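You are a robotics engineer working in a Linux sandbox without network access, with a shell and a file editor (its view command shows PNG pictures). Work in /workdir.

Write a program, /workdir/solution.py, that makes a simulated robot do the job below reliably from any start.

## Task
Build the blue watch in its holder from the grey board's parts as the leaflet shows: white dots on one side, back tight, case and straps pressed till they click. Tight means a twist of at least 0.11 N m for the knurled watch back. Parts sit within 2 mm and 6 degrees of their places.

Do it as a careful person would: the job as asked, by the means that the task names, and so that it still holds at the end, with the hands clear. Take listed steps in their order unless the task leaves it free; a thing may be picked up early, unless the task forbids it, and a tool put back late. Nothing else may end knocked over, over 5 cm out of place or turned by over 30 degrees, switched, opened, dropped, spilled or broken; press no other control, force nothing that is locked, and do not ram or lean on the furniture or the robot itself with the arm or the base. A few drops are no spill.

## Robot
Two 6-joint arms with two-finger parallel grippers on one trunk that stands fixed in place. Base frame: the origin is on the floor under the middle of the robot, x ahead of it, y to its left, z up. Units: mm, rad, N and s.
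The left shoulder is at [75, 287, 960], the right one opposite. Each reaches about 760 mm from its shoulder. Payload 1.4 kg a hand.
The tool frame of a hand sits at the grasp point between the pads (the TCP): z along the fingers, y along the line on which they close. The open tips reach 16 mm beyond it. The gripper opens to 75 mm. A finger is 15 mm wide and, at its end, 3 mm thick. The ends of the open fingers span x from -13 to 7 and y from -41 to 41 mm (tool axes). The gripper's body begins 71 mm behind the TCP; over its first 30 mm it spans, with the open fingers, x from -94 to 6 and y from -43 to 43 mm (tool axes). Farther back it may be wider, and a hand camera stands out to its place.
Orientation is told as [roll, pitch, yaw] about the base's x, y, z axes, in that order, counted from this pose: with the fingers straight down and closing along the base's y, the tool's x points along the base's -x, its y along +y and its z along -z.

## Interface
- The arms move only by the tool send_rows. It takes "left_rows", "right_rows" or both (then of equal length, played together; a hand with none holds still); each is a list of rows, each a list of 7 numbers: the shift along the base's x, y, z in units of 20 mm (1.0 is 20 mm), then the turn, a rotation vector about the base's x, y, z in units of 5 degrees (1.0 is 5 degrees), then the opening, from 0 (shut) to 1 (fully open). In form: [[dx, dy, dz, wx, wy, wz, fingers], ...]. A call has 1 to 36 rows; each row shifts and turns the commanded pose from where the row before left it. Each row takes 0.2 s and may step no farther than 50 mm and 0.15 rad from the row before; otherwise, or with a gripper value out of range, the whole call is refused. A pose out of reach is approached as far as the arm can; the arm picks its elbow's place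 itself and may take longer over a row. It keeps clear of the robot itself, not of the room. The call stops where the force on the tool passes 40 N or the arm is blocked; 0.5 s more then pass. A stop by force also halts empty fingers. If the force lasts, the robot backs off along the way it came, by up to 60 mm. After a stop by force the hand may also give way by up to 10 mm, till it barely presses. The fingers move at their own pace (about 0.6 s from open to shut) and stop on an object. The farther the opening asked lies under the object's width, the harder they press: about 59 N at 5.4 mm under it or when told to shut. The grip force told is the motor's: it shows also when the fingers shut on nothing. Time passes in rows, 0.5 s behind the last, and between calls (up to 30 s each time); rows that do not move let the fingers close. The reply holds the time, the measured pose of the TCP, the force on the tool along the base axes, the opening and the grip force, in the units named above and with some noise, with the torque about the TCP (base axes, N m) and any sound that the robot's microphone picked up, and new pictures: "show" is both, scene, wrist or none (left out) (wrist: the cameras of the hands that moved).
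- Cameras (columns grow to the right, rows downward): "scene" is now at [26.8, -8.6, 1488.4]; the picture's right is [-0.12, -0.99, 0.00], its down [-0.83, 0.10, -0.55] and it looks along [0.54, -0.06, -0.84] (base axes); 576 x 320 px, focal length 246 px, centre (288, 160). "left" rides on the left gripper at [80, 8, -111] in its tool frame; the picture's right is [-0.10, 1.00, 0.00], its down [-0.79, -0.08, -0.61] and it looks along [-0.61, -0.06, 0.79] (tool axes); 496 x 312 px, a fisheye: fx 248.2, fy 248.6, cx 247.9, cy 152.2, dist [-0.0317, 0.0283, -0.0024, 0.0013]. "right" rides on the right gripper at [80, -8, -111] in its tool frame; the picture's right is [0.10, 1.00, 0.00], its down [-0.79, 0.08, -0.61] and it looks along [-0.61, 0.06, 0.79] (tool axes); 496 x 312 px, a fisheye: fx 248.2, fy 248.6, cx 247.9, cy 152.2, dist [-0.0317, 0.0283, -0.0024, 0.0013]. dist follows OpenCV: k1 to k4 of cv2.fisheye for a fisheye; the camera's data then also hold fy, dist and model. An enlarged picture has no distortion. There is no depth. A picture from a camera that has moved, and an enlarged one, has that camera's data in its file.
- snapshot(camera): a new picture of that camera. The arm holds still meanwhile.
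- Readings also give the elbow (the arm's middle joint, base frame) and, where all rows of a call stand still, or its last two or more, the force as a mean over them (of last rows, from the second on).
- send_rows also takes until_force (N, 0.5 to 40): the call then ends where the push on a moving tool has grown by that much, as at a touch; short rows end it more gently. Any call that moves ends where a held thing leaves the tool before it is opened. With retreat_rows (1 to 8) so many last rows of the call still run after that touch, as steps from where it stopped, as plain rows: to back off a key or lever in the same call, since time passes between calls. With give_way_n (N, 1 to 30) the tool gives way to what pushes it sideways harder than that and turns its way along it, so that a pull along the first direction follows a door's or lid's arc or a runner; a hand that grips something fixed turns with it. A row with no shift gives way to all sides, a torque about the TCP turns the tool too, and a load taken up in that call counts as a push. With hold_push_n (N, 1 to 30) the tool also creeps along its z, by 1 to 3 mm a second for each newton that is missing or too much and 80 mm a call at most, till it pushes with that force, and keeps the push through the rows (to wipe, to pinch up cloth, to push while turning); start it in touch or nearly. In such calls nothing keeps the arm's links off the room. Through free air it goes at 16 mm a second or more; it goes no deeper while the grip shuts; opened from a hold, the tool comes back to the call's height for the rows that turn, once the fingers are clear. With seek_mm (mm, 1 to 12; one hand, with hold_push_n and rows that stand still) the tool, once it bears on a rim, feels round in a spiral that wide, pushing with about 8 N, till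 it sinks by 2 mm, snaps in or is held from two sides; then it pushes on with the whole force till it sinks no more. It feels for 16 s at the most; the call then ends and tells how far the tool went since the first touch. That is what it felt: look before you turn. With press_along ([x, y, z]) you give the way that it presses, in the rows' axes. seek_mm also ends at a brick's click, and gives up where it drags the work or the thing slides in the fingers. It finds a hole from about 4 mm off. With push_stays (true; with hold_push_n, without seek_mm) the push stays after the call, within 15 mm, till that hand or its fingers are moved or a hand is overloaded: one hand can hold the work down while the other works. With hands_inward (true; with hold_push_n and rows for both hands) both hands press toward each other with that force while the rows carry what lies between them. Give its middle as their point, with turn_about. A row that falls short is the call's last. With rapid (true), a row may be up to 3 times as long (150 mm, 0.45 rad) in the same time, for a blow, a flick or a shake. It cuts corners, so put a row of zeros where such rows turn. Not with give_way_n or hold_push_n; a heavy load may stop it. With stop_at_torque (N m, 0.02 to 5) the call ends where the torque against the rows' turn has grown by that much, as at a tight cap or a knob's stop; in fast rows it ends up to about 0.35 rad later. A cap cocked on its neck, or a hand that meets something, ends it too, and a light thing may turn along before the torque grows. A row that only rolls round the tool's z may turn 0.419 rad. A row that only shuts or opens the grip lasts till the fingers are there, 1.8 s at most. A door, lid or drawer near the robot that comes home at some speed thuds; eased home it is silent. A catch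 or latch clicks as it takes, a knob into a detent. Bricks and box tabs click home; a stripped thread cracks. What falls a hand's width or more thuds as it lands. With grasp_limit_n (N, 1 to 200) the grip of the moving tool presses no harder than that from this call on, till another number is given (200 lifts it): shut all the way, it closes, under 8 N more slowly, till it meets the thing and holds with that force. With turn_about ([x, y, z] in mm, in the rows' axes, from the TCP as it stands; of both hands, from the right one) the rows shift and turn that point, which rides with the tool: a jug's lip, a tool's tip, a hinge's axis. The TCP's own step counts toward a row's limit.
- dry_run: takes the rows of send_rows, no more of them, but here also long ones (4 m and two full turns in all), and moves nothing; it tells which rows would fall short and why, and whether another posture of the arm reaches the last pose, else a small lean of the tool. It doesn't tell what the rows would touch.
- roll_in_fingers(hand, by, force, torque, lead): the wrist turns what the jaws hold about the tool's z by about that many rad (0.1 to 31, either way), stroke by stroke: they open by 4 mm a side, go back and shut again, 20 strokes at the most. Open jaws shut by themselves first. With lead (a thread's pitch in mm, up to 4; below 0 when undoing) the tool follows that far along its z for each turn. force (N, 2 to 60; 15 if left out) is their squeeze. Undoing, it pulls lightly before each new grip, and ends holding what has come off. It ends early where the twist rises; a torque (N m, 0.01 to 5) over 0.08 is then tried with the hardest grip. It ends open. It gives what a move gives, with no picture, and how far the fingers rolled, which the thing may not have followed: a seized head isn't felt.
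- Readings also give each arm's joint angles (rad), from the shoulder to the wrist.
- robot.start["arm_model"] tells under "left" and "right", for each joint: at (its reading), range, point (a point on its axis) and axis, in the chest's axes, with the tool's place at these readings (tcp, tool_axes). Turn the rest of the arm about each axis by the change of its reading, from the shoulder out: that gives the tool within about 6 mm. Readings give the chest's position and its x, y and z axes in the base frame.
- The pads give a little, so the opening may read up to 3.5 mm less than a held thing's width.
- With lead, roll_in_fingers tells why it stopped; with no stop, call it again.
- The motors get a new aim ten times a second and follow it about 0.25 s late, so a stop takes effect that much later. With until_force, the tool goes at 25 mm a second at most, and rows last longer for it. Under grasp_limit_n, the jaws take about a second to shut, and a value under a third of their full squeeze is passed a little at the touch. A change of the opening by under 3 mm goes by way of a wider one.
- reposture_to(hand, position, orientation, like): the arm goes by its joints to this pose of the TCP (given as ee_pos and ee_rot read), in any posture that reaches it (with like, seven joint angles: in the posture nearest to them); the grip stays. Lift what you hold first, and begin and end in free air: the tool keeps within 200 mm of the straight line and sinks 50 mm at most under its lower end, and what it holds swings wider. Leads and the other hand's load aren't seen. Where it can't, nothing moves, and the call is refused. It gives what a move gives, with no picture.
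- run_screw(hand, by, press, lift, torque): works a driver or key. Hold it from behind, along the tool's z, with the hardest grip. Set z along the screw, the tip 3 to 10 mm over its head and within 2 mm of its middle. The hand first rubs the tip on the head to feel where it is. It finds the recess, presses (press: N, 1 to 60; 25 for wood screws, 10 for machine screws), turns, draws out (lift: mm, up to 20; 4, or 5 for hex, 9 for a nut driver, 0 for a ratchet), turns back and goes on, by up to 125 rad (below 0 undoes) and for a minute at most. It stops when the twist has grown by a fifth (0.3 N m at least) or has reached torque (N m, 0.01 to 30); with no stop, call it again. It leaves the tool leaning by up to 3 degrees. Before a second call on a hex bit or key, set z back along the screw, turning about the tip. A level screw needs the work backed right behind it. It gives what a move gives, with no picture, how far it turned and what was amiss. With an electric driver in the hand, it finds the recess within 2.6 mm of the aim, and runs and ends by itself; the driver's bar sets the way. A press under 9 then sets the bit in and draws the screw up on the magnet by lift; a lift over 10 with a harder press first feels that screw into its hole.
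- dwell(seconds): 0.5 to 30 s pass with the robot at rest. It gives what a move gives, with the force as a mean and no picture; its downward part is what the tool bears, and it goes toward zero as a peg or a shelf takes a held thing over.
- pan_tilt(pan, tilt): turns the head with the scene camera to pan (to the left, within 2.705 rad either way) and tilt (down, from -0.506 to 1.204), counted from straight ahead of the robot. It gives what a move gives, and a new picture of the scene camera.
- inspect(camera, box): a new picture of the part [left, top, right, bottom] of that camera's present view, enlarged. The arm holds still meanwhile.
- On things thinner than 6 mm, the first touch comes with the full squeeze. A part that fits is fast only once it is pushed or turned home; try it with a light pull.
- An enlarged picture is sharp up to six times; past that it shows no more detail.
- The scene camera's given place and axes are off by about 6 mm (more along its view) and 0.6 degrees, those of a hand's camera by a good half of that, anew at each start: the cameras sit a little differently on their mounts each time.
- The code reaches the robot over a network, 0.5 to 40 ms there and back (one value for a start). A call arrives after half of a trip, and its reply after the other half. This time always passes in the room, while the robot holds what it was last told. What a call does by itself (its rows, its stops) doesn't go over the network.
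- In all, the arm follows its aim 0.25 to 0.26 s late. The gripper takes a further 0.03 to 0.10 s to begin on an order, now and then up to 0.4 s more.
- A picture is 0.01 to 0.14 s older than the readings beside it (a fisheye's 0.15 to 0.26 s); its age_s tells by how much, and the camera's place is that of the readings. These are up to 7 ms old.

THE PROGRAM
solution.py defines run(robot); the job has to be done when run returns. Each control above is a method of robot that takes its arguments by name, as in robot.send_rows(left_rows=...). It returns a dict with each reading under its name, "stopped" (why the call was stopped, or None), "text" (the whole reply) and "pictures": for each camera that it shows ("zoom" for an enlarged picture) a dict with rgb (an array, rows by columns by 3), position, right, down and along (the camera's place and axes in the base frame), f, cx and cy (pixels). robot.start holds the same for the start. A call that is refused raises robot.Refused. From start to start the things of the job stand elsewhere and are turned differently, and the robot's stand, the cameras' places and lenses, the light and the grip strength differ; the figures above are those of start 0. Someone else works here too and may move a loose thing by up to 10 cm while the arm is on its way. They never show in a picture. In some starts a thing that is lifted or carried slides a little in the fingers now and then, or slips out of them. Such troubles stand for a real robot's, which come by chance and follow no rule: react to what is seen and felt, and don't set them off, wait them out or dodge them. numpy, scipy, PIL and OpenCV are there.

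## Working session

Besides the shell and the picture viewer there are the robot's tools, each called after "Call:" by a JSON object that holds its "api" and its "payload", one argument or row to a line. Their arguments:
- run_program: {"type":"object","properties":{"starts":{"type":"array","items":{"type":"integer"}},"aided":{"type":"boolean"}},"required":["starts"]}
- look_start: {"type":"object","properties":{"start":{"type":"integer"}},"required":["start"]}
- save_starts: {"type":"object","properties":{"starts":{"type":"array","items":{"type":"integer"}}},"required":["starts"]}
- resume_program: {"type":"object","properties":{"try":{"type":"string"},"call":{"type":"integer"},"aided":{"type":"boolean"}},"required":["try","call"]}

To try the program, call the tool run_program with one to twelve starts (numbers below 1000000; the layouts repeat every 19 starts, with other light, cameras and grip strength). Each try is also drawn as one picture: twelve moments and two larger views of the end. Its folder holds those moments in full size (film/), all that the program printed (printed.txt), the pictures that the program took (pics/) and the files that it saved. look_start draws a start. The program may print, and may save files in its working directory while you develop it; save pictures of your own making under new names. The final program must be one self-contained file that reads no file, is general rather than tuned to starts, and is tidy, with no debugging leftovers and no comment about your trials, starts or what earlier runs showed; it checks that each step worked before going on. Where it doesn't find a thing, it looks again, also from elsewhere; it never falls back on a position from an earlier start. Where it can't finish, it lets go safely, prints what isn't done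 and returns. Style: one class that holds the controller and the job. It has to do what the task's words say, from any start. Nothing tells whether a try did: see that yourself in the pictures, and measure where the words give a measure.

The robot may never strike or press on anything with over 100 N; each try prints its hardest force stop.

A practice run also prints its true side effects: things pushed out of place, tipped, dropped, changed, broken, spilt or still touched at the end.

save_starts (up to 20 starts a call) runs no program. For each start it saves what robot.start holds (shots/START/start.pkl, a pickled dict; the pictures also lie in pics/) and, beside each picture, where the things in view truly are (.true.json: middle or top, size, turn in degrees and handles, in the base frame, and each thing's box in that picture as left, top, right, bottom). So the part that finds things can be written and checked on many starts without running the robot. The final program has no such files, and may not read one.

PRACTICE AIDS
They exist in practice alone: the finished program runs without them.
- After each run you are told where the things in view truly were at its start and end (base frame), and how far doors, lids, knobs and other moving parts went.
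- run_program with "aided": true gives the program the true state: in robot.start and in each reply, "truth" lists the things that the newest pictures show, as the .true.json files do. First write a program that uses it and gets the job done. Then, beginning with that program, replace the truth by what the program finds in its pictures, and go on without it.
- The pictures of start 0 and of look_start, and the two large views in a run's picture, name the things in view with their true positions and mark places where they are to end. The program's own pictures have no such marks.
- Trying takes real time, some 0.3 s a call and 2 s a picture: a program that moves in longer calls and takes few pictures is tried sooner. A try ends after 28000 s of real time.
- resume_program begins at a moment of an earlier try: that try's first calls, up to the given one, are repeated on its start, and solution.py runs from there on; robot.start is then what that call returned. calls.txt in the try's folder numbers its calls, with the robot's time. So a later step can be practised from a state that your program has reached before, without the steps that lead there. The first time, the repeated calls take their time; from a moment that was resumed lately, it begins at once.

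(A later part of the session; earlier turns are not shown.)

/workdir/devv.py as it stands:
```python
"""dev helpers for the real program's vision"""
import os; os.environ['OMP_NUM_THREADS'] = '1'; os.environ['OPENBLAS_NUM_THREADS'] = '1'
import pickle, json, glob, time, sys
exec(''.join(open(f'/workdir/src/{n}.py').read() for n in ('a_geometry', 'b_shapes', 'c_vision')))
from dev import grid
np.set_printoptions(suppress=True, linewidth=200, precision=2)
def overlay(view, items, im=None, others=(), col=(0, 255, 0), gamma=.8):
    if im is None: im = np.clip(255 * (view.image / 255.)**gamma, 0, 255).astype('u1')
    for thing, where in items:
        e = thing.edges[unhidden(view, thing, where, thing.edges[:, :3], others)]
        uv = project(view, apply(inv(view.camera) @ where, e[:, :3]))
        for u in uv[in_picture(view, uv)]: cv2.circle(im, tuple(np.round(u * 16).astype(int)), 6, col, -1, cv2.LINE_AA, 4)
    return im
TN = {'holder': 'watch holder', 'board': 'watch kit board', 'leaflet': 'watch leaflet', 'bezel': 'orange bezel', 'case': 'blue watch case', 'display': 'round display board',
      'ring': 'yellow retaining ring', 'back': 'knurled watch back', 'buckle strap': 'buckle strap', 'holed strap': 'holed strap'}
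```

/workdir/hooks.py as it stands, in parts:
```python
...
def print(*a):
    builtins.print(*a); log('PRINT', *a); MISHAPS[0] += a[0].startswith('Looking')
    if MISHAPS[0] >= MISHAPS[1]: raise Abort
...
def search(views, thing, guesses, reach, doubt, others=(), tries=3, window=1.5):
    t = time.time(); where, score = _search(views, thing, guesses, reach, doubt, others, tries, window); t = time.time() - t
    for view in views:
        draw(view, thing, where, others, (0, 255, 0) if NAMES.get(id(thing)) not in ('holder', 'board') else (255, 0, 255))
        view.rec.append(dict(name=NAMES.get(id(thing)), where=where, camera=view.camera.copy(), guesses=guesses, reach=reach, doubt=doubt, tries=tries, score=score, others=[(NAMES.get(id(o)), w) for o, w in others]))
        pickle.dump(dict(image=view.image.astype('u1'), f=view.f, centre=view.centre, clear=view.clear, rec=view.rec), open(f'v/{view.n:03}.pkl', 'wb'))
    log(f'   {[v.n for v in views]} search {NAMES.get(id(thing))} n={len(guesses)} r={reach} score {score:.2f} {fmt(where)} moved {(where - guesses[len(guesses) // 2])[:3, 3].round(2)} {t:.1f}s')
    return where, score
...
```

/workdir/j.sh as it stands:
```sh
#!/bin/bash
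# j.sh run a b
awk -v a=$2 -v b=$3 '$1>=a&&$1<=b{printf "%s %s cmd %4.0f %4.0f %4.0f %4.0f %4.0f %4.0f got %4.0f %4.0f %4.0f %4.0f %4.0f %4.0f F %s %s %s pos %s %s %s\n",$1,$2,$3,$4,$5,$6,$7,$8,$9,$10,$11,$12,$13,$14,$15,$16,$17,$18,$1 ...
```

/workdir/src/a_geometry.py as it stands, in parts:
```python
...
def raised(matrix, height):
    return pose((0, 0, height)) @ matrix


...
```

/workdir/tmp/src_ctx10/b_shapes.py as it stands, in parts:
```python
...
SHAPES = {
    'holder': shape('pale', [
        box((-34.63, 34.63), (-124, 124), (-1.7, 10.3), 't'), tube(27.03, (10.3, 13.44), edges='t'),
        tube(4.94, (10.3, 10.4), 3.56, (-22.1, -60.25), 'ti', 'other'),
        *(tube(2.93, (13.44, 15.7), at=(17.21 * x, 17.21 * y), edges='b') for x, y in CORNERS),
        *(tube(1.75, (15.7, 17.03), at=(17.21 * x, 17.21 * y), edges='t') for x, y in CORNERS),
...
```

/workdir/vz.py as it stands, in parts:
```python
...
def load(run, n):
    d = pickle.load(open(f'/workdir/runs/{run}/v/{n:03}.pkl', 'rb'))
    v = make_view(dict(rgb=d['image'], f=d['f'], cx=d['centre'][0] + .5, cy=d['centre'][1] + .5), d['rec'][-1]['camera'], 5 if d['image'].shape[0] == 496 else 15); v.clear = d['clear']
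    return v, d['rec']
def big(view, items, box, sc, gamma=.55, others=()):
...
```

View /tmp/m.png

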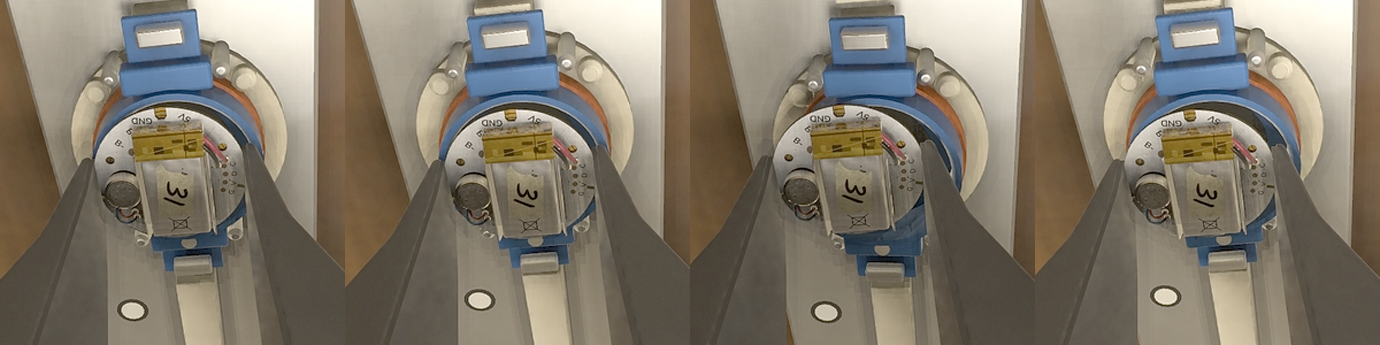

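```bash
cd /workdir && python3 - <<'E'
from vz import *
ims=[]
for n in (41,42,45,51):
    v,rec=load('042_start27',n); last = {r['name']: (SHAPES[r['name']], v.camera @ inv(r['camera']) @ r['where']) for r in rec}
    ims.append(big(v,[last['case'],last['display'],last['holder']],(128,110,368,400),1.5))
    # free fit of the case
    c=last['case'][1]; oth=[last['display']]
    g=[raised(c,z) for z in (-2,0,2,4)]
    w,s=search([v],SHAPES['case'],g,4,(3,3,3,4,4,3),oth,4)
    H=last['holder'][1]; print(n,round(s,2),(inv(H)@w)[:3,3],Rotation.from_matrix((inv(H)@w)[:3,:3]).as_euler('xyz',degrees=True),[round(r['score'],2) for r in rec])
cv2.imwrite('/tmp/m.png',np.hstack(ims)[:,:,::-1])
E
./j.sh 042_start27 295 325; grep -E "fingers|errors" runs/042_start27/dev.txt | head -2
```

```text
41 1.6 [ 0.44  1.55 17.14] [ 1.26 -0.69 -0.4 ] [np.float64(2.22), np.float64(1.93), np.float64(1.61)]
42 1.68 [ 0.48  1.52 17.7 ] [ 0.78  0.77 -0.08] [np.float64(2.24), np.float64(1.95), np.float64(1.66)]
45 1.57 [ 0.36 -0.23 17.64] [ 0.61  1.13 -0.34] [np.float64(2.26), np.float64(1.92), np.float64(1.54)]
51 1.64 [ 0.2  -0.51 19.02] [1.59 4.2  0.03] [np.float64(2.24), np.float64(1.92), np.float64(1.35)]
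295 l cmd 252 1 4 -13 -1 -796 got 250 0 -16 7 -9 -791 F -0.5 1.0 -1.4 pos 464.5 204.8 861.6
296 l cmd 0 0 20 -20 9 -2 got -2 0 6 -12 2 -7 F -1.6 0.7 0.0 pos 466.1 204.2 859.9
297 l cmd 0 0 13 -7 9 3 got 2 -1 14 -7 2 0 F 1.1 -0.4 -0.8 pos 463.9 206.0 857.5
298 l cmd 3 36 39 -65 2 2 got 3 24 38 -63 5 0 F -0.7 -0.6 0.6 pos 465.2 208.3 838.4
300 l cmd 6 30 0 -11 -14 0 got 7 28 7 -16 -7 2 F -0.8 -0.6 1.7 pos 463.5 210.5 825.3
301 l cmd 0 0 0 -4 -3 -8 got -0 0 0 -1 2 -5 F 0.7 0.0 1.2 pos 463.8 210.2 825.3
302 l cmd 0 0 0 -2 -2 0 got -1 0 0 0 0 0 F 0.6 -0.1 2.5 pos 463.7 209.8 825.3
304 l cmd 0 0 0 -2 -8 0 got 1 0 0 0 -4 0 F -1.0 0.4 1.7 pos 463.6 209.6 825.1
305 l cmd 0 0 0 -2 -6 0 got 2 0 0 0 -3 -2 F -2.1 0.9 3.0 pos 463.6 209.8 825.0
306 l cmd 0 0 0 -2 -7 0 got -0 0 0 0 -4 0 F -1.4 -0.2 3.4 pos 463.6 209.6 824.9
307 l cmd 0 0 0 -2 -6 0 got -2 0 -2 0 0 0 F -2.0 0.8 2.0 pos 463.5 209.1 824.8
308 l cmd 0 0 0 -2 -3 0 got -0 0 2 -2 0 0 F 0.4 0.1 3.6 pos 463.6 208.8 824.8
309 l cmd 0 0 0 -2 -2 5 got -0 0 0 0 0 4 F 0.7 0.2 2.5 pos 463.6 208.8 824.9
310 l cmd 0 0 0 0 -3 -20 got 4 0 -2 3 -7 -16 F -1.1 0.2 2.1 pos 463.7 209.3 824.9
311 l cmd 0 0 0 -3 -5 17 got -0 0 0 -1 -3 7 F 1.2 0.0 2.9 pos 463.7 208.8 824.8
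312 l cmd 0 0 0 -2 -2 5 got -0 0 0 -2 0 7 F 0.5 0.1 2.5 pos 463.7 208.1 824.8
313 l cmd 0 0 0 -2 0 3 got -0 0 0 0 0 0 F 0.3 -0.3 3.2 pos 463.7 208.1 824.8
314 l cmd 0 0 0 -2 0 2 got 2 0 0 0 0 3 F -0.3 0.1 2.7 pos 463.8 208.5 824.8
315 l cmd 0 0 0 0 -2 -13 got -2 0 0 0 -2 -3 F -0.6 0.7 3.3 pos 463.9 208.1 824.8
317 l cmd 0 0 0 0 -8 -15 got -2 0 0 0 0 -7 F 0.0 -0.3 3.9 pos 463.9 207.6 824.9
318 l cmd 0 0 0 -2 -4 10 got 2 -2 0 0 -3 -2 F -0.1 1.3 3.7 pos 464.0 207.7 824.8
319 l cmd 0 0 0 -2 -5 2 got 2 2 0 0 -2 2 F -2.1 0.4 3.8 pos 464.0 207.5 824.8
320 l cmd 0 0 0 0 -5 -15 got -2 -2 0 2 -2 -7 F -0.5 1.5 3.0 pos 464.0 207.2 824.9
321 l cmd 0 2 0 -2 -2 14 got -0 0 0 -2 0 3 F 0.4 0.8 3.4 pos 463.7 206.7 825.0
322 l cmd 0 2 0 -4 0 14 got -0 2 -2 -2 -3 13 F -1.3 1.6 2.6 pos 463.8 206.3 825.0
323 l cmd 0 2 0 0 0 -19 got 2 -2 2 0 0 -7 F -0.8 0.8 3.8 pos 464.1 206.5 824.9
325 l cmd 0 2 0 -2 -7 10 got 1 0 0 0 -7 1 F -0.3 0.9 4.6 pos 464.1 206.2 824.9
   fingers [ 2.16  3.92 -2.54] 0.85
  errors [-6.14 -4.71  2.69 -2.33 -0.37  4.46] mount [  82.79   12.55 -111.09]
```

View /tmp/m.png

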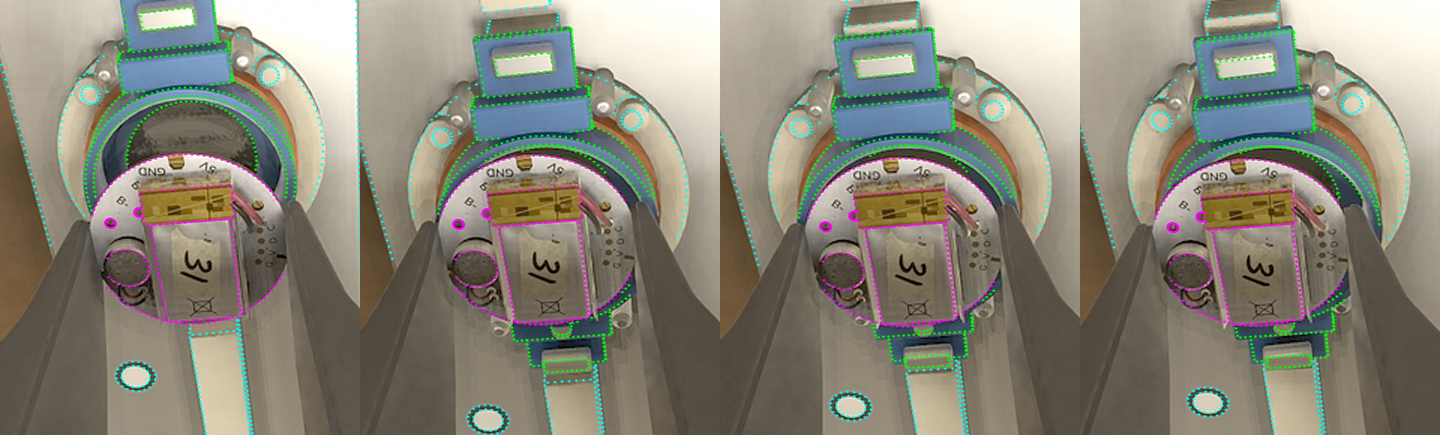

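```bash
cd /workdir && wc -l src/*.py hooks.py x0.py && cat mk.sh && cat hooks.py && cat x0.py && cat x11.py
```

```text
  116 src/a_geometry.py
  166 src/b_shapes.py
  241 src/c_vision.py
  836 src/d_job.py
   92 hooks.py
    1 x0.py
 1452 total
#!/bin/bash
# ./mk.sh x.py : dev build ; ./mk.sh : final build
cd /workdir
if [ -n "$1" ]; then cat src/[a-z]_*.py hooks.py "$1" > solution.py; else cat src/[a-z]_*.py > solution.py; fi
python3 -m py_compile solution.py


# ============ dev hooks
import pickle, os, time, sys, traceback, builtins
np.set_printoptions(suppress=True, linewidth=200, precision=2)
LOG = open('dev.txt', 'w'); NPIC = [0]; TRUTH = {}; DEEP = False; T0 = time.time()
def log(*a): builtins.print(*a, file=LOG, flush=True)
MISHAPS = [0, 3]; LIMIT = [2500]
class Abort(Exception): pass
def print(*a):
    builtins.print(*a); log('PRINT', *a); MISHAPS[0] += a[0].startswith('Looking')
    if MISHAPS[0] >= MISHAPS[1]: raise Abort
def fmt(M): return f'{M[:3, 3].round(2)} rpy{Rotation.from_matrix(M[:3, :3]).as_euler("xyz", degrees=True).round(1)}'
def draw(view, thing, where, others, col=(0, 255, 0)):
    if not hasattr(view, 'im'): view.im = np.clip(255 * (view.image / 255.)**.8, 0, 255).astype('u1'); NPIC[0] += 1; view.n = NPIC[0]; view.rec = []
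    e = thing.edges[unhidden(view, thing, where, thing.edges[:, :3], others)]
    uv = project(view, apply(inv(view.camera) @ where, e[:, :3]))
    for u in uv[in_picture(view, uv)]: cv2.circle(view.im, tuple(np.round(u * 16).astype(int)), 6, col, -1, cv2.LINE_AA, 4)
    os.makedirs('v', exist_ok=True); cv2.imwrite(f'v/{view.n:03}.jpg', view.im[:, :, ::-1], [1, 92])
NAMES = {id(v): k for k, v in SHAPES.items()}
_search = search
def search(views, thing, guesses, reach, doubt, others=(), tries=3, window=1.5):
    t = time.time(); where, score = _search(views, thing, guesses, reach, doubt, others, tries, window); t = time.time() - t
    for view in views:
        draw(view, thing, where, others, (0, 255, 0) if NAMES.get(id(thing)) not in ('holder', 'board') else (255, 0, 255))
        view.rec.append(dict(name=NAMES.get(id(thing)), where=where, camera=view.camera.copy(), guesses=guesses, reach=reach, doubt=doubt, tries=tries, score=score, others=[(NAMES.get(id(o)), w) for o, w in others]))
        pickle.dump(dict(image=view.image.astype('u1'), f=view.f, centre=view.centre, clear=view.clear, rec=view.rec), open(f'v/{view.n:03}.pkl', 'wb'))
    log(f'   {[v.n for v in views]} search {NAMES.get(id(thing))} n={len(guesses)} r={reach} score {score:.2f} {fmt(where)} moved {(where - guesses[len(guesses) // 2])[:3, 3].round(2)} {t:.1f}s')
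    return where, score
_finger_shift = finger_shift
def finger_shift(*a): r = _finger_shift(*a); log('   fingers', r[0], round(r[1], 2)); return r
class Spy:
    def __init__(s, robot): s.r = robot; s.start = robot.start; s.Refused = robot.Refused; s.n = 0
    def __getattr__(s, k):
        def f(**kw):
            o = getattr(s.r, k)(**kw); s.n += 1
            if (o.get('t') or 0) > LIMIT[0]: raise Abort
            for t in o.get('truth') or []:
                if isinstance(t, dict): TRUTH[t['name']] = (s.n, t.get('centre'), t.get('yaw'), t.get('tilt'))
            snd = {a: b for a, b in o.items() if not a.startswith(('left_', 'right_', 'chest', 'head pan', 'left joints', 'right joints')) and a not in ('stopped', 'text', 't', 'pictures', 'truth')}
            if k in ('inspect', 'snapshot') and 'heard' not in o: return o
            snd = {a[:40]: str(b)[:90] for a, b in snd.items()}
            if 'stop_at_torque' in kw: log('  twist', o['left_ft_torque'], o['left_width'], o['left_grasp_force'])
            if o.get('stopped') or snd or k not in ('send_rows', 'inspect', 'pan_tilt'): log(f'  call {s.n} {k} t={o.get("t")}', 'stopped:', str(o.get('stopped'))[:120], snd, o.get('left_wrist_force'))
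            return o
        return f
TN = {'holder': 'watch holder', 'board': 'watch kit board', 'bezel': 'orange bezel', 'case': 'blue watch case', 'display': 'round display board', 'ring': 'yellow retaining ring', 'back': 'knurled watch back', 'buckle strap': 'buckle strap', 'holed strap': 'holed strap'}
def traced(name):
    f = getattr(WatchBuilder, name)
    def g(self, *a, **k):
        n0 = self.robot.n
        if name not in ('settle', 'see_watch', 'let_go', 'plan'): log(f'{name}', *[x if isinstance(x, str) else round(x, 1) for x in a if isinstance(x, (str, int, float))], f'@call {n0} t={self.reply["t"]} real {time.time() - T0:.0f}')
        if name == 'let_go': hand = a[0]; t0 = self.tool(hand); log('  release', fmt(t0 @ self.held.pose) if self.held else self.reply[hand + '_width'], 'F', self.push(hand))
        r = f(self, *a, **k)
        if name == 'let_go': log('  moved in release', (difference(self.tool(hand), t0) * [1, 1, 1, 57, 57, 57]).round(1))
        if name == 'see_watch': log('  seen', rel(self, a[0]) if self.held else '', 'case', fmt(self.case_shift))
        if name == 'settle' and a[2] < 1.6 and self.robot.n > n0: at = pose(a[5] if len(a) > 5 else (0, 0, 16)); log(f'  settle {r} in {self.robot.n - n0}: miss {difference(a[1] @ at, self.tool(a[0]) @ at) * [1, 1, 1, 57, 57, 57]} F {self.push(a[0])}')
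        if name == 'take': log('  held', fmt(self.held.pose), 'w', self.reply[self.held.hand + '_width'], self.reply[self.held.hand + '_grasp_force'], 'tool', fmt(self.tool(self.held.hand) @ DOWN), 'true', TRUTH.get(TN[a[1]]))
        if name == 'calibrate': log('  errors', self.errors[a[0]] * [1, 1, 1, 57.3, 57.3, 57.3], 'mount', self.mounts[a[0]][:3, 3])
        if name == 'stroke': log('  turned', round(r), {k: TRUTH.get(TN[k], [0])[1:] for k in ('holder', 'case', 'display', 'back')})
        if name in ('screw', 'withdraw', 'mount'): log('  TRUTH', {k: TRUTH.get(TN[k]) for k in ['holder', *self.built]})
        if name == 'survey': log('  scene error', round(self.scene_error, 1), fmt(self.places['holder']), fmt(self.places['board']))
        if name == 'put_down': log('  bearings', self.errors['right'][:3])
        if name == 'plan': log('  plan', a[0], round(r[1], 1))
        if name == 'examine': log('  RESULT', self.in_seat(a[0], r, False, 0), (difference(r, self.seat(a[0])) * [1, 1, 1, 57, 57, 57]).round(1), 'true', TRUTH.get(TN[a[0]]))
        if name in ('press', 'nudge'):
            if DEEP: self.send('left', [np.zeros(6)] * 2); self.see_watch(a[0], 8)
            log('  clicked', self.clicked, 'F', self.reply['left_wrist_force'], 'tip', fmt(inv(self.seat(a[0])) @ self.tool('left') @ pose((.6, 0, 16)) @ DOWN))
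        return r
    setattr(WatchBuilder, name, g)
for n in 'survey spot calibrate take put_down drop_in examine nudge see_watch settle let_go press screw stroke withdraw plan mount'.split(): traced(n)
def rel(b, name):
    d = difference(b.tool('left') @ b.held.pose, b.seat(name)); return d * [1, 1, 1, 57.3, 57.3, 57.3]
def shot(b, tag, cam='left', centre=None, radius=45):
    c = b.places['holder'][:3, 3] + (0, 0, 20) if centre is None else centre
    v = b.scene_view(c, 96) if cam == 'scene' else b.hand_view(cam, c, radius)
    NPIC[0] += 1; os.makedirs('v', exist_ok=True); v.n = NPIC[0]; v.im = np.clip(255 * (v.image / 255.)**.7, 0, 255).astype('u1'); v.rec = [dict(name='holder', where=b.places['holder'], camera=v.camera.copy())]
    cv2.imwrite(f'v/{v.n:03}.jpg', v.im[:, :, ::-1], [1, 92]); pickle.dump(dict(image=v.image.astype('u1'), f=v.f, centre=v.centre, clear=v.clear, rec=v.rec), open(f'v/{v.n:03}.pkl', 'wb')); log(f'   [{v.n}] shot {tag}')
    return v
def views(b, tag, far=False):
    c = b.places['holder'][:3, 3] + (0, 0, 22); b.openings['left'] = 75.
    for yaw, lean, back, up in ((-90, 0, 0, 40), (-90, -30, 25, 50), (-10, -20, 15, 45), (60, -20, 15, 45), (60, 10, 0, 40)):
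        b.travel('left', pose(c - back * pose(yaw=yaw)[:3, 0] + (0, 0, up), yaw, lean) @ DOWN); b.send('left', [np.zeros(6)] * 2)
        v = shot(b, tag, radius=105 if far else 55); b.register('left', 'holder', v, 12, 2.5)
_follow = WatchBuilder.follow; JL = open('joints.txt', 'w')
def follow(self, hand, path, *a, **k):
    q = self.joints(hand); r0 = np.delete(self.reply[hand + '_joint angles'], 2); _follow(self, hand, path, *a, **k); r1 = np.delete(self.reply[hand + '_joint angles'], 2)
    builtins.print(self.robot.n, hand[0], *(f'{x * 1000:.1f}' for x in np.r_[path[-1] - q, (r1 - r0) * ([-1, 1, 1, 1, 1, 1] if hand == 'left' else [1, 1, 1, 1, -1, -1])]), *self.reply[hand + '_wrist_force'], *self.reply[hand + '_ee_pos'], file=JL, flush=True)
WatchBuilder.follow = follow
def run(robot):
    try: WatchBuilder(Spy(robot)).build()
    except Abort: builtins.print('dev abort'); log('ABORT')

_drop = WatchBuilder.drop_in
def drop_in(self, name):
    seat = PARTS[name].seat
    if name == 'display':
        a = np.random.default_rng(int(abs(self.places['board'][1, 3]) * 100)).uniform(0, 6.28)
        PARTS[name].seat = pose((0.85 * np.cos(a), 0.85 * np.sin(a), 0)) @ seat; log('  OFFSET', PARTS[name].seat[:2, 3])
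    _drop(self, name); PARTS[name].seat = seat
WatchBuilder.drop_in = drop_in
def run(robot):
    b = WatchBuilder(Spy(robot)); b.todo = b.todo[:3]
    try: b.build()
    except Abort: builtins.print('dev abort'); log('ABORT')
LIMIT[0] = 1300
```

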